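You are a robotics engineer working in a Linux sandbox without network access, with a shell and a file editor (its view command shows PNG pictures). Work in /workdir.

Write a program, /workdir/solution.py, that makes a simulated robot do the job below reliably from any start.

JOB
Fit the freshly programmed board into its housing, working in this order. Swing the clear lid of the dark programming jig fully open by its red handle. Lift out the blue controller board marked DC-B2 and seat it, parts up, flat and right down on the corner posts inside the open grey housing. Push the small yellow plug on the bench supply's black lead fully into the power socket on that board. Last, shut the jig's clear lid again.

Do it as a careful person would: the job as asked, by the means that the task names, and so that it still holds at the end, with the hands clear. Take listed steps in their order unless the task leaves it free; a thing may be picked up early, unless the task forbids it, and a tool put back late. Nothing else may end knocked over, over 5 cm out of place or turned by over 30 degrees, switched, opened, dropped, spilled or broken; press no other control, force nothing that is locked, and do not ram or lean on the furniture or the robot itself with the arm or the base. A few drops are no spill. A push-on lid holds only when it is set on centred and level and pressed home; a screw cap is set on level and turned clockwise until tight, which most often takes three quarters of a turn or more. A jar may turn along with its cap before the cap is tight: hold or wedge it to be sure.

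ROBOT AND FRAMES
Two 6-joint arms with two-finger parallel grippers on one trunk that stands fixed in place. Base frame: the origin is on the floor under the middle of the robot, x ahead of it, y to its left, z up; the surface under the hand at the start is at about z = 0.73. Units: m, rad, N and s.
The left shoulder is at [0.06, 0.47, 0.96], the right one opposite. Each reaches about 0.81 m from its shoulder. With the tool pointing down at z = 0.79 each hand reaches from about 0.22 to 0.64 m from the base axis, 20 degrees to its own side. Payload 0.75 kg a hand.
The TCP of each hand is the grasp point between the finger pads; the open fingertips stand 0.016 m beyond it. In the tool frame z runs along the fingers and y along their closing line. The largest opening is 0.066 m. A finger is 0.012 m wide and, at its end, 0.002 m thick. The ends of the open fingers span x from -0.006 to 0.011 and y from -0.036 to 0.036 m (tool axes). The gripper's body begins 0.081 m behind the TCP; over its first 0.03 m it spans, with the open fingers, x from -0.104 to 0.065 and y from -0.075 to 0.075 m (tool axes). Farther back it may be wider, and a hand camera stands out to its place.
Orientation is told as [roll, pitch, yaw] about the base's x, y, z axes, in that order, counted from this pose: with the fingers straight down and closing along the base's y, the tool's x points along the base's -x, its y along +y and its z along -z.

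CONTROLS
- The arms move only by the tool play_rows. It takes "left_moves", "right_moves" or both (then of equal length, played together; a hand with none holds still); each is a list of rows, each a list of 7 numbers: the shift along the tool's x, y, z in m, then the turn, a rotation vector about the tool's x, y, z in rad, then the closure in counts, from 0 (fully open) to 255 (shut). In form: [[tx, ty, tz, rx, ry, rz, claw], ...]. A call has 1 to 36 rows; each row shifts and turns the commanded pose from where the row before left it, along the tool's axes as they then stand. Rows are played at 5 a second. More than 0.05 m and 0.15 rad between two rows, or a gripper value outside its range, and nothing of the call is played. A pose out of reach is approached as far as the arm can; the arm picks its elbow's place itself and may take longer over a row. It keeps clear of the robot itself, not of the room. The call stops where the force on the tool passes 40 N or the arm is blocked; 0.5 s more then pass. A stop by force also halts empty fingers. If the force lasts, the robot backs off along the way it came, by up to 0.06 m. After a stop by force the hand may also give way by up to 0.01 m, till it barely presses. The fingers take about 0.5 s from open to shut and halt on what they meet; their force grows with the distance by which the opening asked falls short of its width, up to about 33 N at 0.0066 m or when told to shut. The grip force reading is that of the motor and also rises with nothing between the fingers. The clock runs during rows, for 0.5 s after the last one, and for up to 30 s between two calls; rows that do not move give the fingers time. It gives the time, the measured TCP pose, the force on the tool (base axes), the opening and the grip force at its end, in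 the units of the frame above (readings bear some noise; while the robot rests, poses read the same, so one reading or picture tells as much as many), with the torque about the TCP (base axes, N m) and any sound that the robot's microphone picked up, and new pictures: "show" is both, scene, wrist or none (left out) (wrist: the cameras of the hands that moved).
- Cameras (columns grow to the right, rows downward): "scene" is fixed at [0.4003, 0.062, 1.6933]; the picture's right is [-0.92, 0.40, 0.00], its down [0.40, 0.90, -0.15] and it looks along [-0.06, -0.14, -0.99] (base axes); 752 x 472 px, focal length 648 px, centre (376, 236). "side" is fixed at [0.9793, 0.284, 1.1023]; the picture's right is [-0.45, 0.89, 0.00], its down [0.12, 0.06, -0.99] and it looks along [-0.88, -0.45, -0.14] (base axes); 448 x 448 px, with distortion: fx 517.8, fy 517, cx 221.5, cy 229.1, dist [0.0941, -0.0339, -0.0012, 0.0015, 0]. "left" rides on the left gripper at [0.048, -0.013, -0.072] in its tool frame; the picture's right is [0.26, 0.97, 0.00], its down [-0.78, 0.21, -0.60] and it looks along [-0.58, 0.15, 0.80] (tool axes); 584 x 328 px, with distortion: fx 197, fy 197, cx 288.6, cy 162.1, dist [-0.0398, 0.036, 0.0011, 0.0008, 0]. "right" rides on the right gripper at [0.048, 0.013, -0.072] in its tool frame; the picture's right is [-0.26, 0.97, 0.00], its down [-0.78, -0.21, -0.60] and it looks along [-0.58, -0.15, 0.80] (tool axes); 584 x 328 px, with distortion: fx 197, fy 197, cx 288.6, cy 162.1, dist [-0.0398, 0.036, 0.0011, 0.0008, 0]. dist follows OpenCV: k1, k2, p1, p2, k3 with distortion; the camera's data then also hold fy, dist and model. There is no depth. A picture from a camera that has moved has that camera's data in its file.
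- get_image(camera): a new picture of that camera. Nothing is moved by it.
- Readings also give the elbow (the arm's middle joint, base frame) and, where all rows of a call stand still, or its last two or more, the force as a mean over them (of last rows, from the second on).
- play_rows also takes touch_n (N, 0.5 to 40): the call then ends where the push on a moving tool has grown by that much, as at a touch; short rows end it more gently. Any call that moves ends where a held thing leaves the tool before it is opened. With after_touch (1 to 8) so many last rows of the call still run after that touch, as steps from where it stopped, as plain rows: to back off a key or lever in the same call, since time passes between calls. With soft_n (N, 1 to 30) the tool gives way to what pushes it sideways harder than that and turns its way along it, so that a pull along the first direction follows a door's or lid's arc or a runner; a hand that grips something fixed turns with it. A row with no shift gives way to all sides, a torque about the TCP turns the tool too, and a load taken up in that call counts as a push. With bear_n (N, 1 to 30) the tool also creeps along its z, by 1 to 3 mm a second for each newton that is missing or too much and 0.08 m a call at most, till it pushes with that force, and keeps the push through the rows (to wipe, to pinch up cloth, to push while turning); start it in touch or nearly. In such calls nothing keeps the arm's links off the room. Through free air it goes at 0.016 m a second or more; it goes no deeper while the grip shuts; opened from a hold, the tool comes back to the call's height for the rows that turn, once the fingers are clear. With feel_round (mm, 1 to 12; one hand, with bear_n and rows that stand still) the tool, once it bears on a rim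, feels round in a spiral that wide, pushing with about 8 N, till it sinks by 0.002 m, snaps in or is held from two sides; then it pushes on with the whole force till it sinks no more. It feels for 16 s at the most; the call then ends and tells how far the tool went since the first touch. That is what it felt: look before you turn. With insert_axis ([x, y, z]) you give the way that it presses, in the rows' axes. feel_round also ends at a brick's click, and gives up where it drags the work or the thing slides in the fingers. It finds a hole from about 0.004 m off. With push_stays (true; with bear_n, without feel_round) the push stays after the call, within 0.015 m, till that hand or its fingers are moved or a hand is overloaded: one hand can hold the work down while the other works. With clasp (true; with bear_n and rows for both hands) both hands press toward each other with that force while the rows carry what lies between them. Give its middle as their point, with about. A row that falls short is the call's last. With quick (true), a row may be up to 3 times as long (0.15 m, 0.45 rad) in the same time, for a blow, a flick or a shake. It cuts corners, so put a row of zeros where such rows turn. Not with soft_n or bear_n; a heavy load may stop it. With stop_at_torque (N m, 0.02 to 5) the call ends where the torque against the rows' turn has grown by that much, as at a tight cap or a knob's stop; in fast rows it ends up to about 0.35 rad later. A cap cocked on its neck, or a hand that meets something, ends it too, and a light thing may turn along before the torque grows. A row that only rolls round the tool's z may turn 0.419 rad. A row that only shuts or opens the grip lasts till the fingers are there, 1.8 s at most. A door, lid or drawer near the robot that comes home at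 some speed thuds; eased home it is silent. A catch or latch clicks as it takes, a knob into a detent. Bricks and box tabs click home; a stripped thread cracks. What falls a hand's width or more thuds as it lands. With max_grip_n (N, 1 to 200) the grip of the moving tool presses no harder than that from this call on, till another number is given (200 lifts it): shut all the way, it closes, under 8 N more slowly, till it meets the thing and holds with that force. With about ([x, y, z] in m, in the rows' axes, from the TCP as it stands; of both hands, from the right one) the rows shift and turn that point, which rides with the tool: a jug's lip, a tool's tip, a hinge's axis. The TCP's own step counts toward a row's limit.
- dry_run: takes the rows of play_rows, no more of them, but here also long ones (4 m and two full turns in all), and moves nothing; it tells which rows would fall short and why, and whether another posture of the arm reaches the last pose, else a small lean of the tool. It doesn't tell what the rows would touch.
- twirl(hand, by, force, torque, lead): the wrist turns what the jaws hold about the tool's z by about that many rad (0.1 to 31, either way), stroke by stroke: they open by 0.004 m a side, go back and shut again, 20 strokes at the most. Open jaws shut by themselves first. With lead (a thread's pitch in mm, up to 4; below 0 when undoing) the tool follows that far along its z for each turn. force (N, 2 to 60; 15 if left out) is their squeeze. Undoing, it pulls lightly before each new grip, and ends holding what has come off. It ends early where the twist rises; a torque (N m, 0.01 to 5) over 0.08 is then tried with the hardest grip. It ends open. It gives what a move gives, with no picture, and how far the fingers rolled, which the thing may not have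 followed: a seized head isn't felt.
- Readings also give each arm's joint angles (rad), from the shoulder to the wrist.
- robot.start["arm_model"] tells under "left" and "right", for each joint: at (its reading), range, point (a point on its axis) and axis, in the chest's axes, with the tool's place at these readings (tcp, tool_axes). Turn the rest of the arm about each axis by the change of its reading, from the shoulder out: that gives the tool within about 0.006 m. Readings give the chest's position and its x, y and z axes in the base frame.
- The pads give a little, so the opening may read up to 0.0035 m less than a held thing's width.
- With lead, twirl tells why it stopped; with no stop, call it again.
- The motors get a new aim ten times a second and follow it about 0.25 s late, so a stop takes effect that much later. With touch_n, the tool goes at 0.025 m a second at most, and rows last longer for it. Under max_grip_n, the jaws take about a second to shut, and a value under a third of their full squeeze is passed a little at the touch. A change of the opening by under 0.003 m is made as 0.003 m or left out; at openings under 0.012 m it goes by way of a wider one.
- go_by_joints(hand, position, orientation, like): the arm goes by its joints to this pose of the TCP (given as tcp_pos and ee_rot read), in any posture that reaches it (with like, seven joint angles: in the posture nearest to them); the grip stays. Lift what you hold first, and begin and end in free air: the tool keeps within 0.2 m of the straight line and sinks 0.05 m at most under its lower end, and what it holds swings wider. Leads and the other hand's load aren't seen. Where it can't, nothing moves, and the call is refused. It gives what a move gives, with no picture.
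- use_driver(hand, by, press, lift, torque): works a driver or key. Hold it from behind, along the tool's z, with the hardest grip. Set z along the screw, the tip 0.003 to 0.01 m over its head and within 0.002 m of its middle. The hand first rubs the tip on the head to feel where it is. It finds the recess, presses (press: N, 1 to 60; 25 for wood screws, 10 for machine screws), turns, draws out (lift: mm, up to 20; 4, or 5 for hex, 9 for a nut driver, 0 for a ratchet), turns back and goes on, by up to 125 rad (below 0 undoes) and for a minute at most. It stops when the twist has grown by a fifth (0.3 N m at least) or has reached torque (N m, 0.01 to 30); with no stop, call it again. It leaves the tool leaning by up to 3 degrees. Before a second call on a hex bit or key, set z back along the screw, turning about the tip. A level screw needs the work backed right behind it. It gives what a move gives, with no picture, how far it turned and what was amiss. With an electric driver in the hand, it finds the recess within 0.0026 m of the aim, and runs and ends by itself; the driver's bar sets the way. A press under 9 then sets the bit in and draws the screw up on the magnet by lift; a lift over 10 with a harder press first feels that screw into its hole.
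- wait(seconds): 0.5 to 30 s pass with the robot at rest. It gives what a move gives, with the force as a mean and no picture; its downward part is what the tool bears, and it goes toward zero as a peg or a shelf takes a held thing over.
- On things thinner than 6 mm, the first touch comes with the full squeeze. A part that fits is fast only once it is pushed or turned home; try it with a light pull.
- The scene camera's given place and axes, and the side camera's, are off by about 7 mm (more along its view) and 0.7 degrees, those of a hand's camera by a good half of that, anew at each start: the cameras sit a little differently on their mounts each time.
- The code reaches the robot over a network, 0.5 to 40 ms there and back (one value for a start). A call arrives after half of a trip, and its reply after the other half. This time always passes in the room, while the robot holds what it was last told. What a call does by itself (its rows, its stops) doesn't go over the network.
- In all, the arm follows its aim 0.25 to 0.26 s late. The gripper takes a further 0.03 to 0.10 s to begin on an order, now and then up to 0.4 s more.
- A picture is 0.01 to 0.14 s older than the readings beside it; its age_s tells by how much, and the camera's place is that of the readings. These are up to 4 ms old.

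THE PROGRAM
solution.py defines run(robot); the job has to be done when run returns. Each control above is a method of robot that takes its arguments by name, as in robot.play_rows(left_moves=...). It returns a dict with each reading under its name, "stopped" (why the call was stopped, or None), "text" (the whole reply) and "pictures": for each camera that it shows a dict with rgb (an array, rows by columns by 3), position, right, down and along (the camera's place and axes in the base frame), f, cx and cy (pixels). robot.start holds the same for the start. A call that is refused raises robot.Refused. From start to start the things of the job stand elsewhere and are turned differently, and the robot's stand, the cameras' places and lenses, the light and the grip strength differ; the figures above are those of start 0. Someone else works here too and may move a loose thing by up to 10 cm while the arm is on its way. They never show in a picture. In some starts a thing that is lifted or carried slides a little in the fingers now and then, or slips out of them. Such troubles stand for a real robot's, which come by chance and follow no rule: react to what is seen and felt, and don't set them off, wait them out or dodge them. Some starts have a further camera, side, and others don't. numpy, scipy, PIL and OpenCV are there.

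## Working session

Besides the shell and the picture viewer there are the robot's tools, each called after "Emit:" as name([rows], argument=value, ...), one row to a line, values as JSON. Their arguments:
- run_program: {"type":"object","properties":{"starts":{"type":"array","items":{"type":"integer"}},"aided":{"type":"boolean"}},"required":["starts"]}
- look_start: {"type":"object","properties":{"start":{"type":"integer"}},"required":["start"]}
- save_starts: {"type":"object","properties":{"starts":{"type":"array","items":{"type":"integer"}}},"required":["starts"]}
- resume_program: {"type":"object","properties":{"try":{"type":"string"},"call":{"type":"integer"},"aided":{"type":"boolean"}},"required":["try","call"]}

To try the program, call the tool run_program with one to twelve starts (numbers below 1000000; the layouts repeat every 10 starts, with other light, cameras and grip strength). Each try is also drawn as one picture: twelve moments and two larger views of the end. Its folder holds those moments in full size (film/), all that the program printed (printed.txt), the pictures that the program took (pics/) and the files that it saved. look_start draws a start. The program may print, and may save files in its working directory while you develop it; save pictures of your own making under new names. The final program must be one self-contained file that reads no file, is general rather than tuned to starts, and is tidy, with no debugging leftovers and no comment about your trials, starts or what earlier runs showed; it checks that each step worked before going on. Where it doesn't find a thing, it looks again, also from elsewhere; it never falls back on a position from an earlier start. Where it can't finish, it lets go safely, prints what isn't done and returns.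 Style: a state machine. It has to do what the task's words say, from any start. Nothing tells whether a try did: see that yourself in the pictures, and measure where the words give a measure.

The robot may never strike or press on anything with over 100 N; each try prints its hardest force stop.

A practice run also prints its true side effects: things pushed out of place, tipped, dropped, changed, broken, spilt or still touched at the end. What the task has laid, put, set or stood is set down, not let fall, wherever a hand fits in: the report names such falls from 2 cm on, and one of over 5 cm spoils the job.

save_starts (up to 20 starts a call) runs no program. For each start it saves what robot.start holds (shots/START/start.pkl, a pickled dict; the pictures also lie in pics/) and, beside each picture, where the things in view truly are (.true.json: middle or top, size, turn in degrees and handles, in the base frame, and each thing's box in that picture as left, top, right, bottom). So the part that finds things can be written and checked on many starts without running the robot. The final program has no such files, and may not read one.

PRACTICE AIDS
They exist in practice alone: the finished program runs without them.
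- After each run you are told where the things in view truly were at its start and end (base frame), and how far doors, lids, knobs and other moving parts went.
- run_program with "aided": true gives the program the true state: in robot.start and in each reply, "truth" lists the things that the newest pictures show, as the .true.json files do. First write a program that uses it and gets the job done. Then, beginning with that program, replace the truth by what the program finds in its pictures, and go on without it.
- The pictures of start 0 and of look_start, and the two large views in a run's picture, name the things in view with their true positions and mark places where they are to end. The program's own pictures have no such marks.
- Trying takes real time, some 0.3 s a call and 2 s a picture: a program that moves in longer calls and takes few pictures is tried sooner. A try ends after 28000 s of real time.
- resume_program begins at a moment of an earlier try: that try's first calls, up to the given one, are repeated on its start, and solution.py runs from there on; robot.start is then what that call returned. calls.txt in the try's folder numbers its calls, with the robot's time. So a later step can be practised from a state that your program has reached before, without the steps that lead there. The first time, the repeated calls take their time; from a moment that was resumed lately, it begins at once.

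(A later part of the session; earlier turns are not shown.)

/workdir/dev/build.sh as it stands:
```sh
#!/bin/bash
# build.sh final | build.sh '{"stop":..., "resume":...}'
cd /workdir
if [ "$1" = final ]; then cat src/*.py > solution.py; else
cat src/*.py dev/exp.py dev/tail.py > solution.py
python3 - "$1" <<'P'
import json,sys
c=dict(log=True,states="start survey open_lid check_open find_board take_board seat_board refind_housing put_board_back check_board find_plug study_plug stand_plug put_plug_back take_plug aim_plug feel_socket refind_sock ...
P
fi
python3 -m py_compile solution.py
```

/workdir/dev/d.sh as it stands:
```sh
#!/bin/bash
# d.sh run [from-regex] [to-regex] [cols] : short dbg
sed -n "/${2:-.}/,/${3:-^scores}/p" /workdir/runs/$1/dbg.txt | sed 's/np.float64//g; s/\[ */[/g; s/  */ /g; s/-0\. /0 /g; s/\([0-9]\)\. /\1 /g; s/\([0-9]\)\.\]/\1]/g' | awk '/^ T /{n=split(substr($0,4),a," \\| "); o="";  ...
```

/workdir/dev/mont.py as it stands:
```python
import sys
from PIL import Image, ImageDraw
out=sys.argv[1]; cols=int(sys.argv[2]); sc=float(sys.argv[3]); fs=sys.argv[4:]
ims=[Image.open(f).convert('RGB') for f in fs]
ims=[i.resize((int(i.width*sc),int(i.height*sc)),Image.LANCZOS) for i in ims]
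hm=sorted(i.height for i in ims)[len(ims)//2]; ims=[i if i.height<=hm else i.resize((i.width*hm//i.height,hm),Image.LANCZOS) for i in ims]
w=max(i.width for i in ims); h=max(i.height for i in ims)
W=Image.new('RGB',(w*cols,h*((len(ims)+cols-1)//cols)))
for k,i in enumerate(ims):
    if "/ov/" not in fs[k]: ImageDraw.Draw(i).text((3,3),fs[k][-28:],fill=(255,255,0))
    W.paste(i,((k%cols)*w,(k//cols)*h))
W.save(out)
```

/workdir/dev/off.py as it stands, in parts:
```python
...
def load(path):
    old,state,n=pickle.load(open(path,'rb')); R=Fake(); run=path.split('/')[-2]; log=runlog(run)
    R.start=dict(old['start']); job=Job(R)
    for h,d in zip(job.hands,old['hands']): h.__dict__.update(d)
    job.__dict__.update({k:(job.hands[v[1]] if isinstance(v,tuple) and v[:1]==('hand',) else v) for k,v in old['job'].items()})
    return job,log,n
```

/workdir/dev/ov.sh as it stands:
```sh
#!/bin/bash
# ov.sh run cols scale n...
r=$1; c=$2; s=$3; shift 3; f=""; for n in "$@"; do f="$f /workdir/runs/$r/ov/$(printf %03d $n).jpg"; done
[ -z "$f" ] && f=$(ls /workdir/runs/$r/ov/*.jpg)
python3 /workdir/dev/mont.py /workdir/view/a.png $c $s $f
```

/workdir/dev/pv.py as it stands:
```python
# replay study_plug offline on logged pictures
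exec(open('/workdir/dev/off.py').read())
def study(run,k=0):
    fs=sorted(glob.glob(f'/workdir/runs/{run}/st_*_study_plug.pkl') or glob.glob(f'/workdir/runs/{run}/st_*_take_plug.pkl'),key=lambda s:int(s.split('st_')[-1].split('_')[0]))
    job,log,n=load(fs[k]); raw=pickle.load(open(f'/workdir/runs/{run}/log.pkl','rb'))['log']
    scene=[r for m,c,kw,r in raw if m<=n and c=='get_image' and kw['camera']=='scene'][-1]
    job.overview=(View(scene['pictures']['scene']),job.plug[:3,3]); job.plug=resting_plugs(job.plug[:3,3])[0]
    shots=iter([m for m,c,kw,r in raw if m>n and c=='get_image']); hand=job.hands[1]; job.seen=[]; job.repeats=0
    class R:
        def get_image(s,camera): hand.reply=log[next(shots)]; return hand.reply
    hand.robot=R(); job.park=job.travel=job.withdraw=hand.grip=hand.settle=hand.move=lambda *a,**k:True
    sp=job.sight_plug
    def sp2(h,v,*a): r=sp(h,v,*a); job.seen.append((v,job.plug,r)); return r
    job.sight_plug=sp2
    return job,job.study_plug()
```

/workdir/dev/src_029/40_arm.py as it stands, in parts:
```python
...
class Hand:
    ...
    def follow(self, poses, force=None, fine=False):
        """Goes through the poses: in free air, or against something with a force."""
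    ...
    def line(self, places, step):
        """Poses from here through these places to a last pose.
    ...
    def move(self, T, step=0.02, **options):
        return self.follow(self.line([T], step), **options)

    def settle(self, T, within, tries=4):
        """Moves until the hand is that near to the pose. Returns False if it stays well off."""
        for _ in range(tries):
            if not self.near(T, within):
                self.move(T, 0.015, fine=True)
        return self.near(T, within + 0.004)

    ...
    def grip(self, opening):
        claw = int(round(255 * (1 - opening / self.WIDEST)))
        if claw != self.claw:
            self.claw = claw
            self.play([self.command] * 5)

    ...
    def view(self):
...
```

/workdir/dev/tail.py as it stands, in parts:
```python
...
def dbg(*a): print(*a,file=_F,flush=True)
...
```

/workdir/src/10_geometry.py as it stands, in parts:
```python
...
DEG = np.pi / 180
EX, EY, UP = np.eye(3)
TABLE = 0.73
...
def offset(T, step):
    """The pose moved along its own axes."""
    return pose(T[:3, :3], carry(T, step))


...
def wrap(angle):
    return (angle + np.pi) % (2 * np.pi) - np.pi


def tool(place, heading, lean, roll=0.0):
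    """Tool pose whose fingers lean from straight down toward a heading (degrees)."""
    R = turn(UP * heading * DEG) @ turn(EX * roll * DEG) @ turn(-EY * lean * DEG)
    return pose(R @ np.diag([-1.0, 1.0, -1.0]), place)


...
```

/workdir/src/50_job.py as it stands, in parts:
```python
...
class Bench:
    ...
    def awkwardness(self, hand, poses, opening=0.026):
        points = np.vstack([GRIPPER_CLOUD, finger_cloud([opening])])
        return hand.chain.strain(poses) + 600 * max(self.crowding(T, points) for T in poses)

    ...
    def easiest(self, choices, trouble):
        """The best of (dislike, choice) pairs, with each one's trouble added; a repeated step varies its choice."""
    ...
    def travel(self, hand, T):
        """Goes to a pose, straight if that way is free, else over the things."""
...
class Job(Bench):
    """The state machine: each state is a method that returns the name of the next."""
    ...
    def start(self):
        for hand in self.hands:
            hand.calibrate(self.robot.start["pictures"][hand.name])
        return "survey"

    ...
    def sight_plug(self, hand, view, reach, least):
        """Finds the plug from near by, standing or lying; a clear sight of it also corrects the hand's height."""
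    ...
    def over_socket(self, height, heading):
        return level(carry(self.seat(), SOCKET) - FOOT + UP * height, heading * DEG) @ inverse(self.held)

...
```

Emit:
resume_program(try="030_start85", call=89, aided=true)

```text
start 85: the program ran to its end; ended at 267 s after 41 calls; force stops 0; side effects: none; picture: runs/031_start85/film.png
truly, at the start (base frame, m): programming jig lid middle [0.522, 0.072, 0.843], turned to -0.0 degrees (shut 0.0, open 95.0); controller board middle [0.52, 0.074, 0.823], turned -135.0 degrees; controller housing top [0.41, -0.085, 0.741], turned -135.0 degrees; supply lead plug middle [0.624, -0.174, 0.748], turned 128.0 degrees; firmware dial middle [0.431, 0.114, 0.76], turned to 0.0 degrees (shut 0.0, open 90.0); programming jig power button middle [0.403, 0.074, 0.758], slid to -0.0 (shut 0.0, open 0.002); controller housing middle [0.41, -0.085, 0.746], turned -135.0 degrees; jig test key middle [0.485, 0.157, 0.75], slid to -0.0 (shut 0.0, open 0.002); jig program key middle [0.512, 0.184, 0.75], slid to -0.0 (shut 0.0, open 0.002); programming jig middle [0.527, 0.067, 0.788], turned -135.0 degrees; housing cover middle [0.156, -0.226, 0.734], turned -135.0 degrees; memory chip middle [0.4, -0.279, 0.734], turned -138.0 degrees; memory chip middle [0.368, -0.31, 0.734], turned -135.0 degrees; memory chip middle [0.337, -0.342, 0.734], turned -132.0 degrees
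truly, at the end (base frame, m): programming jig lid middle [0.581, 0.013, 0.918], turned to 95.0 degrees (shut 0.0, open 95.0); controller board middle [0.408, -0.083, 0.747], turned -135.0 degrees; controller housing top [0.409, -0.084, 0.741], turned -134.0 degrees; supply lead plug middle [0.43, -0.063, 0.772], turned 134.0 degrees; controller housing middle [0.409, -0.084, 0.746], turned -134.0 degrees; programming jig power button middle [0.403, 0.076, 0.758], slid to -0.0 (shut 0.0, open 0.002); memory chip middle [0.4, -0.279, 0.734], turned -138.0 degrees; programming jig cord middle [0.571, -0.058, 0.746]; jig spring pins middle [0.52, 0.075, 0.814], slid to -0.0 (shut 0.0, open 0.001); firmware dial middle [0.431, 0.115, 0.76], turned to 0.0 degrees (shut 0.0, open 90.0); programming jig middle [0.527, 0.068, 0.788], turned -135.0 degrees; programming jig plug middle [0.594, -0.127, 0.751], turned -135.0 degrees; memory chip middle [0.368, -0.31, 0.734], turned -135.0 degrees; supply lead middle [0.604, -0.081, 0.748]; terminal screwdriver middle [0.444, -0.345, 0.738], turned -140.0 degrees; memory chip middle [0.337, -0.342, 0.734], turned -132.0 degrees
truly, parts that move: programming jig lid turns from 0 (shut) to 95 (open) degrees: -0 at the start, -0 to 95 on the way, 95 at the end; firmware dial turns from 0 (shut) to 90 (open) degrees: 0 at the start, 0 to 0 on the way, 0 at the end; programming jig power button slides from 0 (shut) to 2 (open) mm: -0 at the start, -0 to -0 on the way, -0 at the end; jig test key slides from 0 (shut) to 2 (open) mm: -0 at the start, -0 to -0 on the way, -0 at the end; jig program key slides from 0 (shut) to 2 (open) mm: -0 at the start, -0 to -0 on the way, -0 at the end; chip erase key slides from 0 (shut) to 2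 (open) mm: -0 at the start, -0 to -0 on the way, -0 at the end; charger start key slides from 0 (shut) to 2 (open) mm: -0 at the start, -0 to -0 on the way, -0 at the end; chip write key slides from 0 (shut) to 2 (open) mm: -0 at the start, -0 to -0 on the way, -0 at the end
```

```bash
cd /workdir && dev/d.sh 031_start85 '== take_plug' '^END' 150; grep '^scores' runs/031_start85/dbg.txt
```

```text
== take_plug 97 lid 95
 choice [(0.022), (73.90359925357583), (36.0), (0.005)] 0.21 1.9s
98 r grip ((0.022),) w22.0 0.1
99 r at [593.5 -211.9 820.4] miss [2 -0.5 3.9] 1.0 w22.0 
 T | brd 409,-84,747 y-135 t0 | hou 410,-85,746 y-135 t0 | lid 95.0 | plg 624,-174,748 y128 t0
101 r at [600.9 -183.4 800.2] miss [1.1 -2.4 -0.2] 0.5 w22.0 
 T | jig 527,68,788 y-135 t0
103 r at [607.4 -176.9 781.2] miss [-0.8 0.7 0.3] 0.5 w22.0 
105 r at [611 -165.1 763 ] miss [-0.4 -0.1 0.6] 0.3 w22.0 
107 r grip (0,) w12.4 32.5
108 r at [610 -164.9 813.9] miss [1 -0.2 3.6] 0.4 w12.4 
== aim_plug 108 lid 95
 choice [80] 2.54 0.5s
109 r at [418.3 -58.1 823.9] miss [-1.1 -0.3 -5.3] 0.7 w12.4 
110 r at [417 -59.4 818.2] miss [0.2 1 0.4] 0.2 w12.4 
 T | plg 430,-68,805 y134 t2
 agree r [394.8 -79.1 743 ] y45.9 t0.0 twist [-0.5 -0.9 3 ] shift [-16.5 8 -1.2]
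 plugerr [0.7 -0.1 0.8] foot [-3.4 -1.5 34.3] tilt 1/2 held [-1.1 -0.2 -0.2]
112 r at [418.8 -56.5 800.4] miss [-1.6 -0.8 -1.6] 0.5 w12.4 
113 r at [416 -57.1 797.6] miss [1.2 -0.2 1.2] 0.1 w12.4 
 T | plg 429,-64,784 y134 t2
 agree r [394.8 -79.1 743 ] y45.9 t0.0 twist [-0.7 -0.5 2.9] shift [-17 9 -1.8]
 plugerr [1.3 -0.8 0.8] foot [-0.3 2 13.3] tilt 0/2 held [-0.9 -0.3 -0.1]
115 r at [416.8 -57.6 791.3] miss [0.3 0.2 0.4] 0.4 w12.4 
 T | plg 430,-65,778 y134 t2
 agree r [394.8 -79.1 743 ] y45.9 t0.0 twist [-0.8 -0.5 2.9] shift [-17.1 8.8 -2 ]
 plugerr [-0.4 -0.8 0.8] foot [-1.7 -0.2 7.3] tilt 1/2 held [-1.9 0 -0.2]
117 r at [417.9 -55.7 790.5] miss [-0.5 -0.8 -0.7] 0.2 w12.4 
118 r at [417.6 -57.1 789.6] miss [-0.2 0.6 0.2] 0.2 w12.4 
119 r at [417.7 -55.9 784.7] miss [-0.3 -0.6 -5.9] 0.4 F[0 0 -0.5] read [-4 -4.9 11.8] w12.4 s0.451
== feel_socket 119 lid 95
== push_plug 119 lid 95
 ! 120 play_rows None [('heard', 'snap')]
120 r at [417.8 -55.9 783.7] miss [-0.1 0 0 ] 0.3 F[0.3 0.3 -4 ] read [0.2 -0.6 10.9] w12.4 s0.451
123 r grip (0.026,) w25.4 0.1
124 r at [412.1 -88.2 849.1] miss [-0.9 -0.4 -3.2] 0.7 w25.4 
== check_plug 124 lid 95
125 r at [375.6 -103.4 836.8] miss [-2.4 -1 -2.6] 0.7 w25.4 
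 T | brd 408,-83,747 y-135 t0 | hou 409,-84,746 y-134 t0 | plg 430,-63,772 y134 t0
 agree r [394.8 -79.1 730 ] y45.9 t0.0 twist [0 -1 1.9] shift [-15.4 9 -0.2]
128 r at [363.5 -90.8 833.7] miss [0 0.6 0.5] 0.5 w65.4 
 agree r [394.8 -79.1 730 ] y45.9 t0.0 twist [0.5 -0.1 2.1] shift [-15 8.8 1.7]
 sits [0.3 1.9 0.6] zmax 1.0 xymax 1.9 2
== shut_lid 129 lid 95
END board [0 -1.4 1 ] t 0 plug [-0.3 0.6 25 ] t 0 done 3 507s
scores 93:0.83 95:0.95 97:0.88 100:0.96 102:0.91 104:0.88 106:0.87 111:0.83/0.74 114:0.74/0.57 116:0.81/0.65 127:0.81/0.81/0.95 129:0.85/0.83/0.95
```

```bash
cd /workdir && cp -r src dev/src_031 && cat >> dev/exp.py <<'E'

def _stand(s):
    hand = s.hand; at = s.plug[:3, 3] + s.lead[5]; way = s.lead[3] - s.lead[7]
    dbg('lead', (s.lead[:16] * 1e3).T, 'plug', s.plug[:3, 3] * 1e3, 'foot dir', -s.plug[:3, 2])
    az = np.arctan2(way[1], way[0]) / DEG
    def G(heading, lean, roll, h): return offset(tool([*at[:2], TABLE + h], heading, lean, roll), (-0.0035, 0, -0.016))
    ch = s.easiest([(0.03 * abs(l) + 0.03 * abs(r), (az + t, l, r)) for t in (0, 180, -180) for l in range(-30, 31, 6) for r in (-20, -10, 0, 10, 20)],
                   lambda *c: s.awkwardness(hand, [G(*c, 0.008), G(*c, 0.08)]))
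    hand.grip(0.016); s.travel(hand, G(*ch, 0.06))
    for h in (0.06, 0.03, 0.012):
        hand.settle(G(*ch, h), 0.002); s.sight_plug(hand, hand.view(), 0.03, 0.4); at = s.plug[:3, 3] + s.lead[5]
    hand.settle(G(*ch, 0.008), 0.001); hand.move(G(*ch, -0.002), 0.003, force=-0.5 * UP); hand.view()
    hand.grip(0); hand.view()
    for h in (0.02, 0.04, 0.07):
        hand.move(G(*ch, h), 0.01); hand.view()
    sign = 1 if abs(wrap((ch[0] - az) * DEG)) > 1 else -1
    for l in (20, 40):
        hand.move(G(ch[0], sign * l, ch[2], 0.07), 0.01); hand.view()
    raise KeyboardInterrupt
if json.load(open('/workdir/dev/cfg.json')).get('standexp') if 'json' in dir() else __import__('json').load(open('/workdir/dev/cfg.json')).get('standexp'): Job.stand_plug = _stand
E
sed -i "s/^if json.load.*standexp.*/if __import__('json').load(open('\/workdir\/dev\/cfg.json')).get('standexp'): Job.stand_plug = _stand/" dev/exp.py; ls runs/029_start85/st_1*; sed -n 110,118p runs/029_start85/calls.txt; dev/build.sh '{"resume":"/workdir/runs/029_start85/st_112_find_plug.pkl","standexp":1}'
```

```text
runs/029_start85/st_109_aim_plug.pkl
runs/029_start85/st_112_find_plug.pkl
runs/029_start85/st_115_take_plug.pkl
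runs/029_start85/st_126_find_plug.pkl
runs/029_start85/st_129_take_plug.pkl
runs/029_start85/st_135_find_plug.pkl
runs/029_start85/st_155_find_plug.pkl
runs/029_start85/st_156_take_plug.pkl
runs/029_start85/st_167_find_plug.pkl
runs/029_start85/st_170_take_plug.pkl
runs/029_start85/st_181_find_plug.pkl
runs/029_start85/st_184_take_plug.pkl
runs/029_start85/st_198_find_plug.pkl
110 228.9 s play_rows
111 230.6 s play_rows
112 232.9 s play_rows
113 236.9 s play_rows
114 239.0 s play_rows
115 239.0 s get_image
116 242.8 s play_rows
117 242.8 s get_image
118 247.6 s play_rows
```

Emit:
resume_program(try="029_start85", call=112, aided=true)

```text
start 85: the program ran to its end; ended at 294 s after 35 calls; force stops 0; side effects: jig is still touched; picture: runs/032_start85/film.png
truly, at the start (base frame, m): programming jig lid middle [0.522, 0.072, 0.843], turned to -0.0 degrees (shut 0.0, open 95.0); controller board middle [0.52, 0.074, 0.823], turned -135.0 degrees; controller housing top [0.41, -0.085, 0.741], turned -135.0 degrees; supply lead plug middle [0.624, -0.174, 0.748], turned 128.0 degrees; firmware dial middle [0.431, 0.114, 0.76], turned to 0.0 degrees (shut 0.0, open 90.0); programming jig power button middle [0.403, 0.074, 0.758], slid to -0.0 (shut 0.0, open 0.002); controller housing middle [0.41, -0.085, 0.746], turned -135.0 degrees; jig test key middle [0.485, 0.157, 0.75], slid to -0.0 (shut 0.0, open 0.002); jig program key middle [0.512, 0.184, 0.75], slid to -0.0 (shut 0.0, open 0.002); programming jig middle [0.527, 0.067, 0.788], turned -135.0 degrees; housing cover middle [0.156, -0.226, 0.734], turned -135.0 degrees; memory chip middle [0.4, -0.279, 0.734], turned -138.0 degrees; memory chip middle [0.368, -0.31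, 0.734], turned -135.0 degrees; memory chip middle [0.337, -0.342, 0.734], turned -132.0 degrees
truly, at the end (base frame, m): programming jig lid middle [0.581, 0.013, 0.918], turned to 95.0 degrees (shut 0.0, open 95.0); controller board middle [0.411, -0.085, 0.747], turned -135.0 degrees; controller housing top [0.41, -0.085, 0.741], turned -135.0 degrees; supply lead plug middle [0.633, -0.15, 0.737], turned 140.0 degrees; programming jig plug middle [0.594, -0.127, 0.751], turned -135.0 degrees; supply lead middle [0.706, -0.118, 0.734]; supply output button middle [0.759, -0.142, 0.792], slid to -0.0 (shut 0.0, open 0.002); programming jig cord middle [0.571, -0.058, 0.746]; bench power supply power button middle [0.759, -0.142, 0.758], slid to -0.0 (shut 0.0, open 0.002); supply voltage dial middle [0.804, -0.086, 0.776], turned to 0.0 degrees (shut 0.0, open 120.0); bench power supply middle [0.856, -0.169, 0.803], turned -135.0 degrees; terminal screwdriver middle [0.444, -0.345, 0.738], turned -140.0 degrees; controller housing middle [0.41, -0.085, 0.746], turned -135.0 degrees; programming jig middle [0.526, 0.068, 0.788], turned -135.0 degrees; memory chip middle [0.4, -0.279, 0.734], turned -138.0 degrees; jig spring pins middle [0.519, 0.075, 0.814], slid to -0.0 (shut 0.0, open 0.001)
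truly, parts that move: programming jig lid turns from 0 (shut) to 95 (open) degrees: -0 at the start, -0 to 95 on the way, 95 at the end; firmware dial turns from 0 (shut) to 90 (open) degrees: 0 at the start, 0 to 0 on the way, 0 at the end; programming jig power button slides from 0 (shut) to 2 (open) mm: -0 at the start, -0 to -0 on the way, -0 at the end; jig test key slides from 0 (shut) to 2 (open) mm: -0 at the start, -0 to -0 on the way, -0 at the end; jig program key slides from 0 (shut) to 2 (open) mm: -0 at the start, -0 to -0 on the way, -0 at the end; chip erase key slides from 0 (shut) to 2 (open) mm: -0 at the start, -0 to -0 on the way, -0 at the end; charger start key slides from 0 (shut) to 2 (open) mm: -0 at the start, -0 to -0 on the way, -0 at the end; chip write key slides from 0 (shut) to 2 (open) mm: -0 at the start, -0 to -0 on the way, -0 at the end
```

```bash
cd /workdir && dev/d.sh 032_start85 '== find_plug' '^END' 170; grep '^scores' runs/032_start85/dbg.txt; ls runs/032_start85/ov; dev/ov.sh 032_start85 2 1 $(ls runs/032_start85/ov | sed 's/.jpg//; s/^0*//' | sed -n '4p;7p;9p;11p')
```

```text
== find_plug 112 lid 95
113 r at [308.6 -364.1 1075.9] miss [1.4 4.1 -5.9] 1.9 w26.0 
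 T | brd 411,-85,747 y-135 t0 | lid 95.0 | plg 637,-152,737 y142 t90
== study_plug 115 lid 95
116 r at [364.3 -97 834 ] miss [2 0.8 0.2] 0.8 w66.0 
 T | hou 410,-85,746 y-135 t0 | jig 527,68,788 y-135 t0
 agree r [394.8 -79.1 730 ] y45.9 t0.0 twist [0.4 -0.1 2.5] shift [-15.4 9.3 1.4]
118 r at [572.3 -202.1 825.5] miss [3.9 -3.6 3.2] 1.2 w66.0 
120 r at [597.7 -128.1 808.8] miss [-0.9 -1.9 0.8] 0.9 w66.0 
== stand_plug 121 lid 95
lead [[-8 -9.2 -10.3 -10.7 -10.1 -8.4 -6.7 -5 -3.3 -1.5 -0.1 1.1 2.3 3.7 5.2 6.6]
 [-12.7 -15.2 -17.5 -20 -22.5 -24.9 -27.2 -29.5 -31.9 -34.4 -36.9 -39.7 -42.4 -45 -47.6 -50.2]
 [0.2 -0.8 -2.4 -4.1 -5.5 -6.4 -7.3 -8.1 -8.2 -8.4 -7.9 -7.4 -7 -6.7 -6.4 -6.1]] plug [620.2 -148.1 736.5] foot dir [0.5 0.8 0 ]
 choice [(120.66612103439893), 0, -20] 1.72 2.2s
122 r grip (0.016,) w15.8 0.1
123 r at [603 -172.9 801 ] miss [2.3 0.1 4 ] 0.7 w15.8 
124 r at [605.7 -173.4 806.2] miss [-0.4 0.6 -1.2] 0.3 w15.8 
126 r at [606.7 -163.5 775.4] miss [-0.5 -1.8 -0.4] 0.4 w15.8 
128 r at [608.5 -163.4 757.5] miss [0 -1.6 -0.4] 0.4 w15.8 
130 r at [610.3 -166.1 754.2] miss [-0.8 -0.2 -1.1] 0.3 w15.8 
131 r at [609.7 -166.6 752 ] miss [-0.2 0.3 1.1] 0.2 w15.2 
132 r at [609.7 -166.1 752.1] miss [-0.2 -0.2 1 ] 0.2 w15.5 
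133 r at [610.1 -165.8 751.8] miss [-0.6 -0.5 -8.7] 0.1 F[0 0 -0.5] read [-16.2 -8 13.3] w16.1 s0.571
 T | plg 636,-151,737 y139 t90
135 r grip (0,) w0.0 26.0
 T | plg 633,-150,737 y140 t90
137 r at [609.9 -166.5 762.7] miss [-0.4 0.2 2.4] 0.1 w0.0 
139 r at [609.3 -166.5 782.9] miss [0.2 0.2 2.2] 0.1 w0.0 
141 r at [608 -166.7 810.9] miss [1.5 0.4 4.2] 0.7 w0.0 
143 r at [607.6 -161.6 814.3] miss [-0.2 0.2 -1.3] 0.6 w0.0 
145 r at [613.1 -165.5 813.8] miss [-6.7 8.4 -4.4] 1.4 w0.0 
 T | jig 526,68,788 y-135 t0
END board [-0.7 0.7 1 ] t 0 plug [81 -200.9 -10 ] t 90 done 2 460s
scores 117:0.85 119:0.93 121:0.54 125:0.89 127:0.90 129:0.66
115.jpg
117.jpg
119.jpg
121.jpg
125.jpg
127.jpg
129.jpg
134.jpg
136.jpg
138.jpg
140.jpg
142.jpg
144.jpg
146.jpg
```

View /workdir/view/a.png

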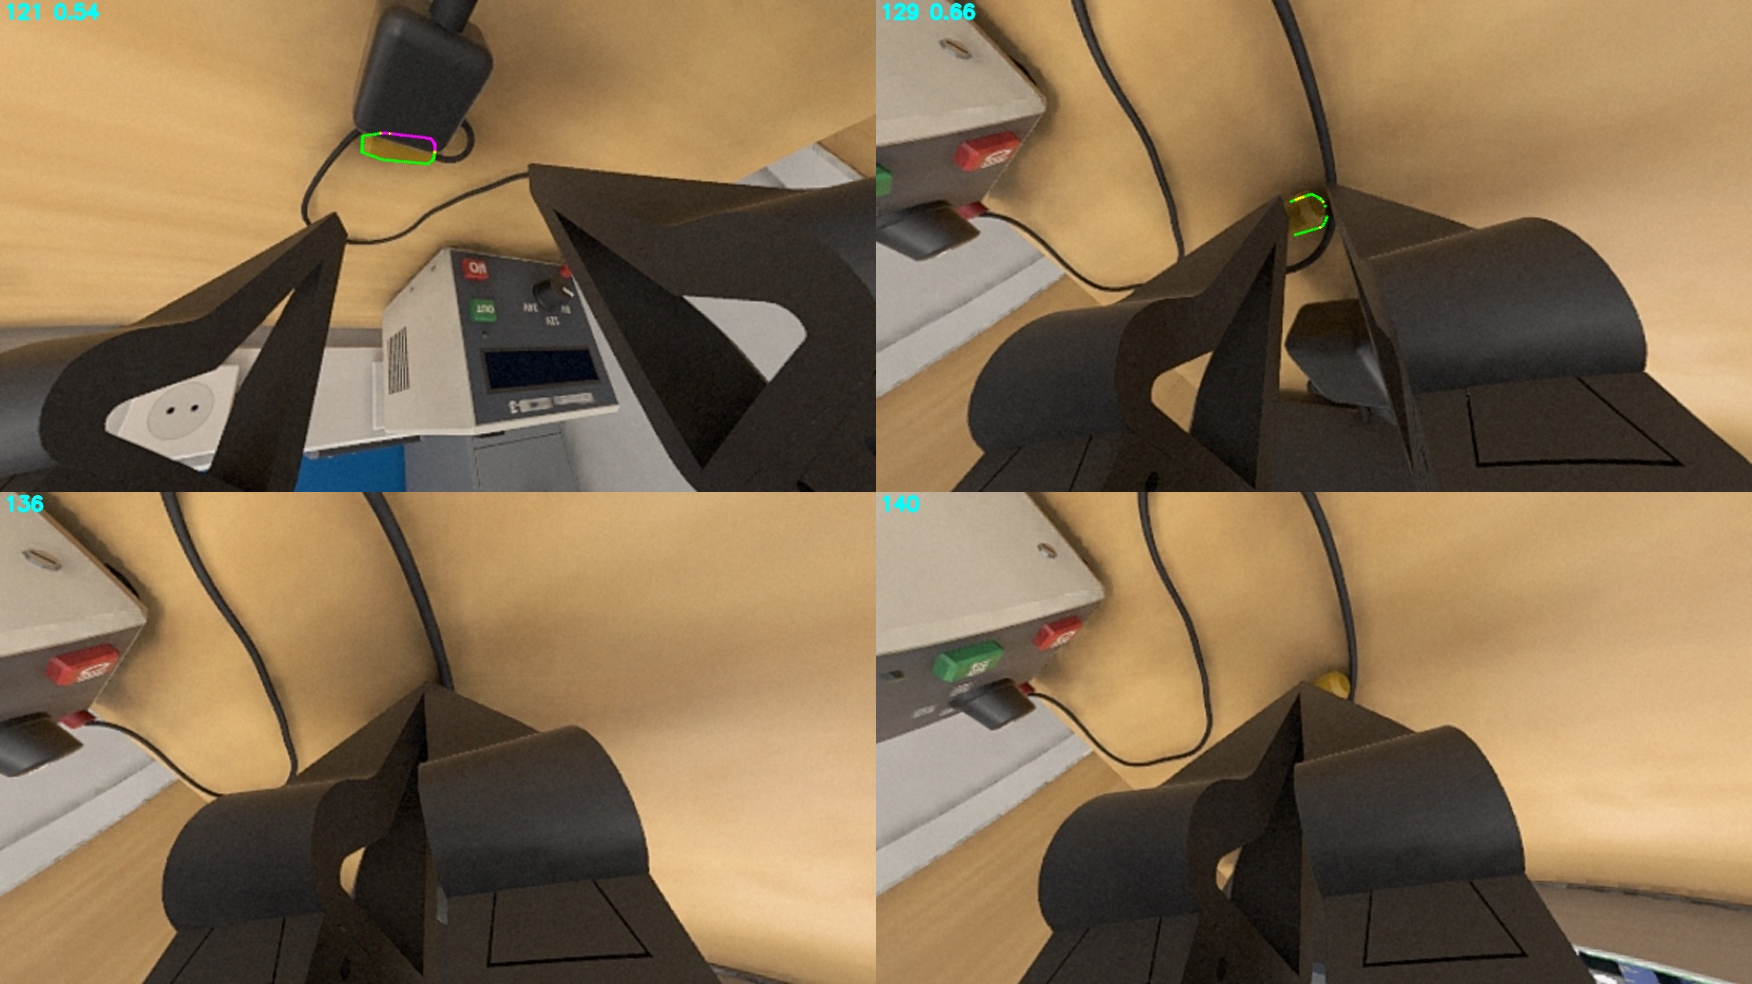

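```bash
cd /workdir && cat >> dev/exp.py <<'E'

_CFG = __import__('json').load(open('/workdir/dev/cfg.json'))
_ap = Job.aim_plug
def _ap2(s):
    if _CFG.get('drop') is not None and not _S.get('dropped') and s.hand.holds:
        _S['dropped'] = 1; hand = s.hand; path = hand.line([s.over_socket(0.035, hand.heading)], 0.02)
        share = _CFG['drop'] if _CFG['drop'] >= 0 else np.random.default_rng(int(s.robot.start['right_tcp_pos'][0] * 1e4)).uniform(0, 1)
        hand.follow(path[:max(1, int(round(share * len(path))))]); hand.grip(0.02); hand.grip(0); dbg('DROPPED', share)
    return _ap(s)
Job.aim_plug = _ap2
E
ls runs/030_start80/st_*; dev/build.sh '{"resume":"/workdir/runs/030_start80/st_104_aim_plug.pkl","standexp":1,"drop":0}'
```

```text
runs/030_start80/st_0_start.pkl
runs/030_start80/st_0_survey.pkl
runs/030_start80/st_104_aim_plug.pkl
runs/030_start80/st_114_feel_socket.pkl
runs/030_start80/st_114_push_plug.pkl
runs/030_start80/st_119_check_plug.pkl
runs/030_start80/st_124_shut_lid.pkl
runs/030_start80/st_146_check_shut.pkl
runs/030_start80/st_149_finish.pkl
runs/030_start80/st_40_check_open.pkl
runs/030_start80/st_46_take_board.pkl
runs/030_start80/st_4_open_lid.pkl
runs/030_start80/st_61_seat_board.pkl
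runs/030_start80/st_80_check_board.pkl
runs/030_start80/st_85_find_plug.pkl
runs/030_start80/st_87_study_plug.pkl
runs/030_start80/st_93_take_plug.pkl
```

Emit:
resume_program(try="030_start80", call=104, aided=true)

```text
start 80: the program ran to its end; ended at 292 s after 46 calls; force stops 1, the hardest at 41 N; side effects: none; picture: runs/033_start80/film.png
truly, at the start (base frame, m): programming jig lid middle [0.487, 0.036, 0.843], turned to -0.0 degrees (shut 0.0, open 95.0); controller board middle [0.484, 0.039, 0.823], turned -135.0 degrees; controller housing top [0.375, -0.12, 0.741], turned -135.0 degrees; supply lead plug middle [0.441, -0.17, 0.748], turned -67.0 degrees; programming jig power button middle [0.367, 0.038, 0.758], slid to -0.0 (shut 0.0, open 0.002); firmware dial middle [0.396, 0.078, 0.76], turned to 0.0 degrees (shut 0.0, open 90.0); controller housing middle [0.375, -0.12, 0.746], turned -135.0 degrees; jig test key middle [0.45, 0.121, 0.75], slid to -0.0 (shut 0.0, open 0.002); programming jig middle [0.491, 0.032, 0.788], turned -135.0 degrees; jig program key middle [0.477, 0.148, 0.75], slid to -0.0 (shut 0.0, open 0.002); housing cover middle [0.12, -0.262, 0.734], turned -135.0 degrees; memory chip middle [0.365, -0.314, 0.734], turned -138.0 degrees; memory chip middle [0.333, -0.346, 0.734], turned -135.0 degrees; programming jig cord middle [0.537, -0.094, 0.746]; programming jig plug middle [0.558, -0.163, 0.751], turned -135.0 degrees; memory chip middle [0.301, -0.378, 0.734], turned -132.0 degrees
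truly, at the end (base frame, m): programming jig lid middle [0.543, -0.02, 0.918], turned to 91.9 degrees (shut 0.0, open 95.0); controller board middle [0.375, -0.133, 0.747], turned -133.0 degrees; controller housing top [0.375, -0.131, 0.741], turned -133.0 degrees; supply lead plug middle [0.442, -0.149, 0.737], turned -37.0 degrees; controller housing middle [0.375, -0.131, 0.746], turned -133.0 degrees; programming jig cord middle [0.536, -0.093, 0.746]; programming jig plug middle [0.558, -0.162, 0.751], turned -135.0 degrees; programming jig middle [0.491, 0.033, 0.788], turned -136.0 degrees; jig spring pins middle [0.484, 0.04, 0.814], slid to -0.0 (shut 0.0, open 0.001); programming jig power button middle [0.367, 0.041, 0.758], slid to -0.0 (shut 0.0, open 0.002); supply lead middle [0.619, -0.146, 0.733]; memory chip middle [0.365, -0.314, 0.734], turned -138.0 degrees; firmware dial middle [0.396, 0.081, 0.76], turned to 0.0 degrees (shut 0.0, open 90.0); terminal screwdriver middle [0.409, -0.381, 0.738], turned -140.0 degrees; memory chip middle [0.333, -0.346, 0.734], turned -135.0 degrees; jig test key middle [0.451, 0.123, 0.75], slid to -0.0 (shut 0.0, open 0.002)
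truly, parts that move: programming jig lid turns from 0 (shut) to 95 (open) degrees: -0 at the start, -0 to 91.9 on the way, 91.9 at the end; programming jig power button slides from 0 (shut) to 2 (open) mm: -0 at the start, -0 to -0 on the way, -0 at the end; firmware dial turns from 0 (shut) to 90 (open) degrees: 0 at the start, 0 to 0 on the way, 0 at the end; jig test key slides from 0 (shut) to 2 (open) mm: -0 at the start, -0 to -0 on the way, -0 at the end; jig program key slides from 0 (shut) to 2 (open) mm: -0 at the start, -0 to -0 on the way, -0 at the end; chip erase key slides from 0 (shut) to 2 (open) mm: -0 at the start, -0 to -0 on the way, -0 at the end; chip write key slides from 0 (shut) to 2 (open) mm: -0 at the start, -0 to -0 on the way, -0 at the end; chip socket lever turns from 0 (shut) to 85 (open) degrees: 85 at the start, 85 to 85 on the way, 85 at the end
```

```bash
cd /workdir && dev/d.sh 033_start80 '== aim_plug' '^END' 170; grep '^scores' runs/033_start80/dbg.txt; ls runs/033_start80/ov | tr '\n' ' '; dev/ov.sh 033_start80 2 1 $(ls runs/033_start80/ov | sed 's/.jpg//; s/^0*//' | sed -n '3p;4p;6p;8p')
```

```text
== aim_plug 104 lid 92
105 r at [447.6 -165.4 812.6] miss [0.5 0.8 0.6] 0.4 w12.5 
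106 r grip (0.02,) w19.5 0.0
107 r grip (0,) w0.0 22.5
DROPPED 0
109 r grip (0.026,) w26.0 0.0
110 r at [430.3 -164.7 881.1] miss [0.6 1.9 -0.4] 0.3 w26.0 
== find_plug 110 lid 92
111 r at [308.5 -363.1 1071.6] miss [1.5 3.1 -1.6] 0.8 w26.0 
 T | brd 374,-120,747 y-135 t0 | lid 91.9 | plg 436,-142,737 y-38 t90
== study_plug 113 lid 92
114 r at [362.7 -147.2 834 ] miss [0.9 0.4 0.2] 0.6 w65.9 
 T | hou 374,-120,746 y-135 t0 | jig 491,33,788 y-136 t0
 agree r [389.3 -125.7 730 ] y45.7 t0.0 twist [0.2 0.5 -0.9] shift [17.7 -7.8 -1 ]
116 r at [435.6 -186.1 849.1] miss [1.9 -2.2 2.4] 0.4 w65.9 
118 r at [419.9 -145.9 807.3] miss [-3.3 -2.3 -2.2] 0.7 w65.9 
== stand_plug 119 lid 92
lead [[8.8 10.3 11.6 13.1 14.7 16.3 17.9 20.2 23 26 28.7 31 33 34.1 34.5 33.9]
 [12.1 14.7 17.1 19.4 21.5 23.4 25.4 27 27.8 27.8 27.2 26.1 24.4 22.3 20 17.8]
 [0.9 0.4 -0.8 -2.1 -3.6 -5.1 -6.7 -7.9 -8.3 -7.8 -6.7 -5.1 -3.7 -1.8 0.2 2 ]] plug [457.7 -145 736.5] foot dir [-0.6 -0.8 -0.1]
 choice [(-133.05596567770408), -6, -20] 3.56 1.2s
120 r grip (0.016,) w15.8 0.1
121 r at [472.5 -126 802.8] miss [1.8 -3 1.8] 0.6 w15.8 
122 r at [472.5 -131.3 801.1] miss [1.8 2.3 3.5] 0.8 w15.8 
123 r at [473.6 -128.6 805.1] miss [0.7 -0.4 -0.5] 0.2 w15.8 
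125 r at [473.9 -129.9 776.1] miss [-0.7 -0.8 -1.5] 0.5 w15.8 
127 r at [478.3 -125.6 772.8] miss [-5.1 -5.1 -16.2] 1.7 w16.7 
128 r at [479.2 -124.8 772.4] miss [-6 -5.9 -15.8] 2.0 w16.9 
129 r at [479.1 -124.6 772.5] miss [-5.9 -6.1 -15.9] 2.1 w16.8 
130 r at [479.1 -124.6 772.3] miss [-5.9 -6.1 -15.7] 2.2 w17.1 
 T | brd 380,-114,747 y-135 t0 | hou 380,-113,746 y-134 t0
132 r at [479.2 -124.6 772.2] miss [-6 -6.1 -19.6] 2.2 w17.4 
133 r at [479.5 -124.6 772 ] miss [-6.3 -6.1 -19.4] 2.3 w17.4 
134 r at [479.5 -124.7 772 ] miss [-6.3 -6 -19.4] 2.2 w17.5 
135 r at [479.6 -124.8 772 ] miss [-6.4 -5.9 -19.4] 2.3 w17.6 
 ! 136 play_rows stopped in row 8 (right hand): the force on the tool passed its limit at 41 N (the readings are from after the stop); the commanded pose is now the measu
136 r at [479.4 -123.7 773.2] miss [-6.2 -7 -30.6] 2.6 F[0 0 -0.5] read [-3.6 -1.7 2.4] w16.2 s0.518
 T | brd 381,-114,747 y-134 t0 | hou 381,-113,746 y-134 t0
138 r grip (0,) w2.5 32.8
 T | brd 386,-116,747 y-135 t0 | hou 385,-115,746 y-134 t0 | plg 438,-144,737 y-42 t90
140 r at [477.9 -124.9 774.7] miss [-4.7 -5.8 -10.1] 1.9 w2.4 
 T | brd 384,-119,747 y-135 t0 | hou 383,-118,746 y-134 t0
142 r at [471.2 -137 776 ] miss [2 6.3 8.6] 2.2 w2.1 
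 T | brd 377,-132,747 y-134 t0 | hou 377,-131,746 y-134 t0 | plg 441,-148,737 y-38 t90
 ! 144 play_rows stopped in row 4 (right hand): the held thing left the tool; the commanded pose is now the measured one []
144 r at [468.1 -144.5 777.8] miss [5.1 13.8 36.8] 3.8 w0.0 
 T | brd 377,-135,747 y-134 t0 | hou 377,-134,746 y-134 t0 | plg 442,-149,737 y-37 t90
146 r at [461.4 -144.4 790.3] miss [8.9 11.4 22.7] 3.5 w0.0 
 T | brd 375,-133,747 y-133 t0 | hou 375,-131,746 y-133 t0
148 r at [457 -142 792] miss [9.5 6.8 17.4] 2.6 w0.0 
END board [1.5 1.4 1 ] t 0 plug [4 -57.9 -10 ] t 90 done 2 446s
scores 115:0.82 117:0.90 119:0.00 124:0.71 126:0.00 131:0.38
113.jpg 115.jpg 117.jpg 119.jpg 124.jpg 126.jpg 131.jpg 137.jpg 139.jpg 141.jpg 143.jpg 145.jpg 147.jpg 149.jpg 
```

View /workdir/view/a.png

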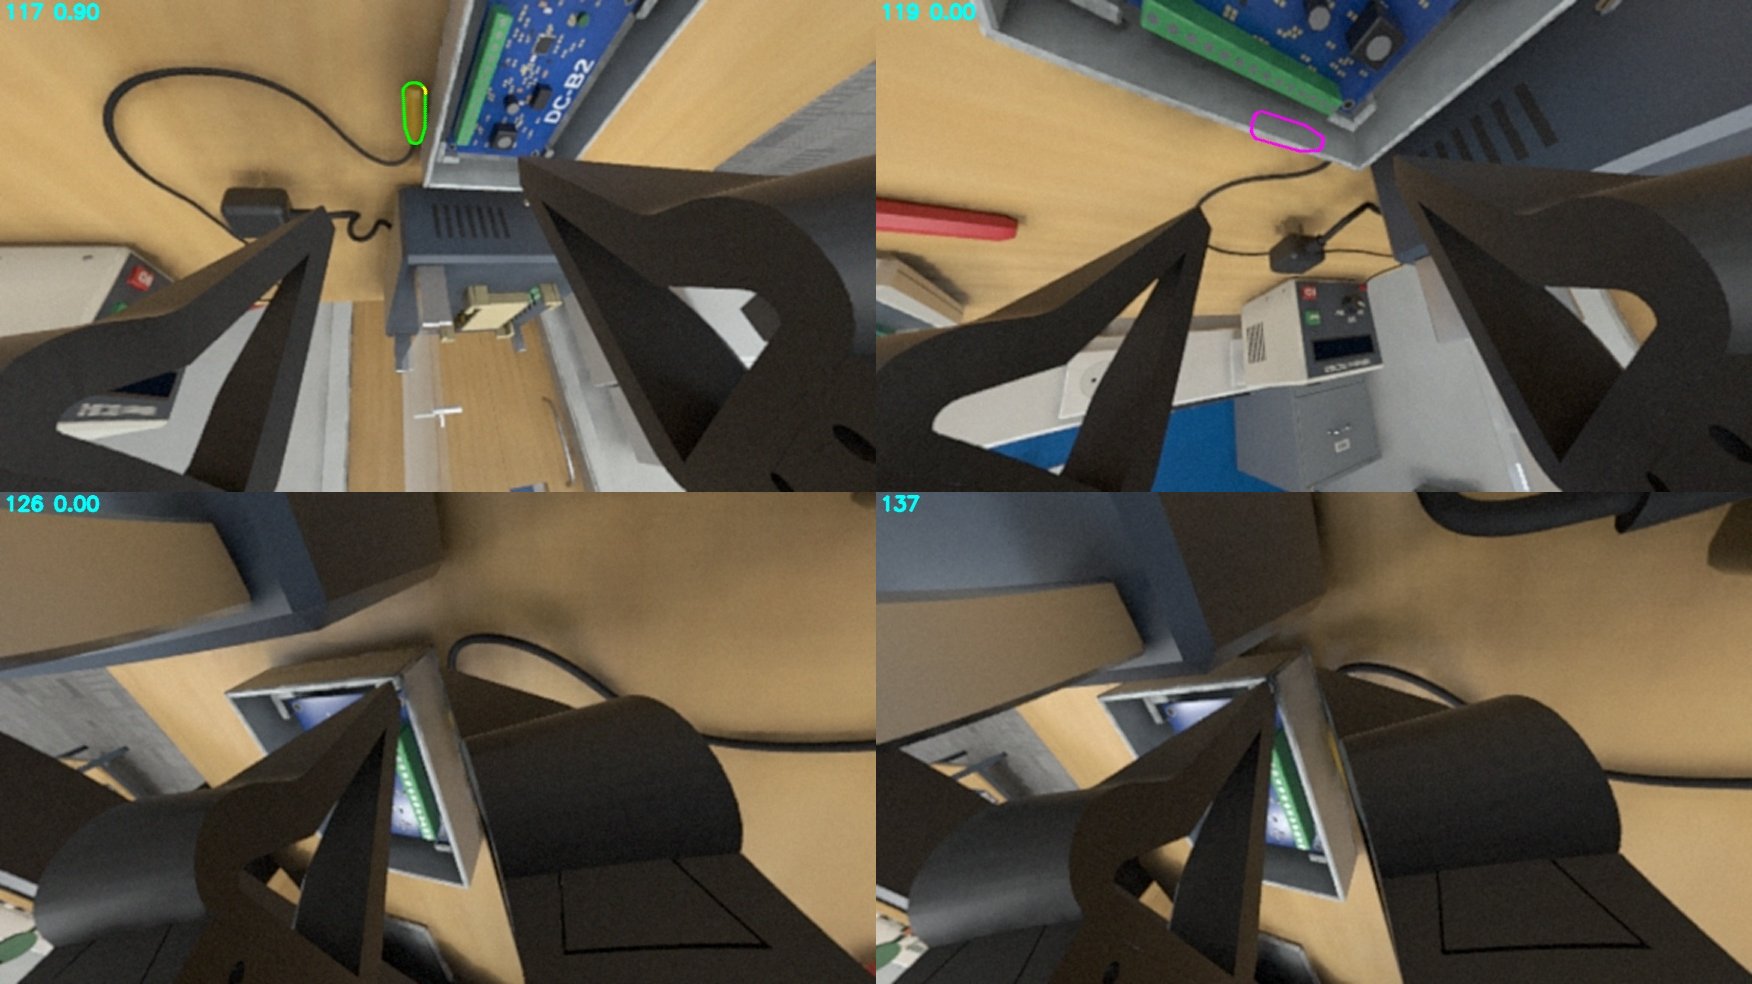

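```bash
cd /workdir; grep -H "left the tool\|thud" runs/0*/dbg.txt | sed 's/runs.//; s/.dbg.txt//; s/; the comm.*//' | cut -c1-140; dev/d.sh 023_start53 '== take_plug' '^END' 140 | head -42
```

```text
015_start0:  ! 401 play_rows None [('heard', 'thud, thud, thud')]
019_start0:  ! 66 play_rows stopped in row 9 (left hand): the held thing left the tool
020_start4:  ! 76 play_rows stopped in row 9 (left hand): the held thing left the tool
021_start33:  ! 63 play_rows stopped in row 10 (left hand): the held thing left the tool
028_start72:  ! 61 play_rows stopped in row 9 (left hand): the held thing left the tool
033_start80:  ! 144 play_rows stopped in row 4 (right hand): the held thing left the tool
== take_plug 92 lid 95
93 r at [301.1 -161.2 830.7] miss [4 0.7 3.5] 0.6 w65.7 
 T | brd 341,-155,747 y-136 t0 | hou 339,-155,746 y-136 t0 | jig 456,-3,788 y-135 t0 | lid 95.0 | plg 440,-271,748 y-122 t0
 agree r [334 -144.1 730 ] y45.5 t0.0 twist [-0.4 0.2 0.2] shift [-1.1 9.1 -1.2]
95 r at [427.4 -269.9 859.4] miss [2.1 -1.9 -1.1] 0.4 w65.7 
97 r at [427.8 -257.6 829.1] miss [-0.7 0.2 0.6] 0.3 w65.7 
 choice [(19.528458167860748), 12] 0.03 0.0s
99 r grip (0.026,) w25.7 0.0
100 r at [426.3 -264.7 834.7] miss [-1.8 -1.4 -2.1] 0.6 w25.7 
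102 r at [432.7 -263.7 801.3] miss [-0.3 -0.3 2 ] 0.3 w25.7 
104 r at [436.6 -262.7 780.6] miss [0.7 -0.6 0.2] 0.2 w25.7 
106 r at [442.5 -262.2 759.6] miss [0.5 0.6 -0.4] 0.4 w25.7 
107 r grip (0,) w12.2 33.3
108 r at [442.5 -263.5 814.4] miss [0.5 1.6 0.3] 0.4 w12.2 
== aim_plug 108 lid 95
 choice [-10] 0.00 0.0s
109 r at [357.9 -125.5 818.5] miss [-1.8 1.4 -0.4] 0.6 w12.2 
 choice [(-93.47713986108467), 25, 0.22] 0.00 0.1s
110 l at [371.8 16.2 865.2] miss [5.3 0.2 6.6] 1.1 w65.7 
 T | plg 358,-135,808 y-149 t3
 agree r [334 -144.1 743 ] y45.5 t0.0 twist [-1 -1.9 0.2] shift [-5.7 10.3 -1 ]
 agree l [334 -144.1 743 ] y45.5 t0.0 twist [-0.5 -1.3 1.4] shift [-10.6 9.6 5 ]
 plugerr [1.4 0.4 -0.6] foot [-1.4 1.5 36.2] tilt 8/3 held [-2.3 0 4.3]
113 r at [359.7 -126.3 791.9] miss [-1 1.7 0.7] 0.4 w12.2 
114 r at [358.9 -123.3 792.7] miss [-0.2 -1.3 -0.1] 0.4 w12.2 
 T | plg 362,-134,786 y-149 t6
 agree r [334 -144.1 743 ] y45.5 t0.0 twist [-1 -1.7 0.3] shift [-6.5 9.6 -0.8]
 agree l [334 -144.1 743 ] y45.5 t0.0 twist [-0.3 -1.4 1.2] shift [-10.7 9.1 5 ]
 plugerr [1.3 -0.9 -1.1] foot [-1.2 2.3 13.4] tilt 5/6 held [-2.3 -0.2 3.4]
117 r at [358.2 -124.3 786.2] miss [0.1 0 -0.4] 0.2 w12.2 
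 T | plg 363,-135,779 y-149 t1
 agree r [334 -144.1 743 ] y45.5 t0.0 twist [-1.1 -1.8 0.4] shift [-5.9 10.3 -0.8]
 agree l [334 -144.1 743 ] y45.5 t0.0 twist [-0.5 -1.4 0.7] shift [-9.8 8.5 3.9]
 plugerr [1.5 0.7 -0.7] foot [1.6 -0.5 6.9] tilt 3/1 held [-2.3 0.1 3.8]
120 r at [358.2 -125 784 ] miss [0.3 0.3 0.2] 0.3 w12.2 
 T | plg 362,-136,777 y-150 t4
 agree r [334 -144.1 743 ] y45.5 t0.0 twist [-1.2 -1.6 0.2] shift [-6 10.2 -1 ]
 agree l [334 -144.1 743 ] y45.5 t0.0 twist [-0.6 -1.9 1.9] shift [-13.2 9 4.4]
 plugerr [3.4 -0.2 -3 ] foot [-0.1 -1.6 2.4] tilt 1/4 held [-0.2 -0.4 1.7]
123 r at [356.2 -123.6 786.7] miss [0.4 -0.1 -0.3] 0.1 w12.2 
124 r at [356.6 -122.6 779 ] miss [0 -1.1 -0.6] 0.4 F[0 0 -0.5] read [2.8 3.4 5.2] w12.2 s0.439
== push_plug 124 lid 95
```

```bash
cd /workdir && for d in runs/02[5-9]* runs/03[01]*; do s=$(grep '^SEQ' $d/dbg.txt | tr ' ' '\n' | grep -E 'feel_socket|push_plug|refind_socket|check_plug' | sed 's/@.*//; s/feel_socket/f/; s/push_plug/P/; s/refind_socket/R/; s/check_plug/c/' | tr -d '\n'); [ -n "$s" ] && echo -n "$(basename $d | sed 's/_start/:/') $s | "; done; echo; dev/build.sh
```

```text
025:53 ffPc | 025:54 ffPc | 025:59 fPc | 025:61 fPc | 025:65 ffPffPc | 025:66 fPc | 028:0 fffPc | 028:33 fPc | 028:4 fPc | 028:72 fffPc | 028:77 ffPc | 028:78 fPc | 029:72 fPc | 029:77 fPc | 029:80 fPfPfPfPfPfPfPfP | 029:83 fPffPc | 029:86 fPc | 030:80 fPc | 030:83 fPfPc | 030:85 ffPc | 031:85 fPc | 
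```

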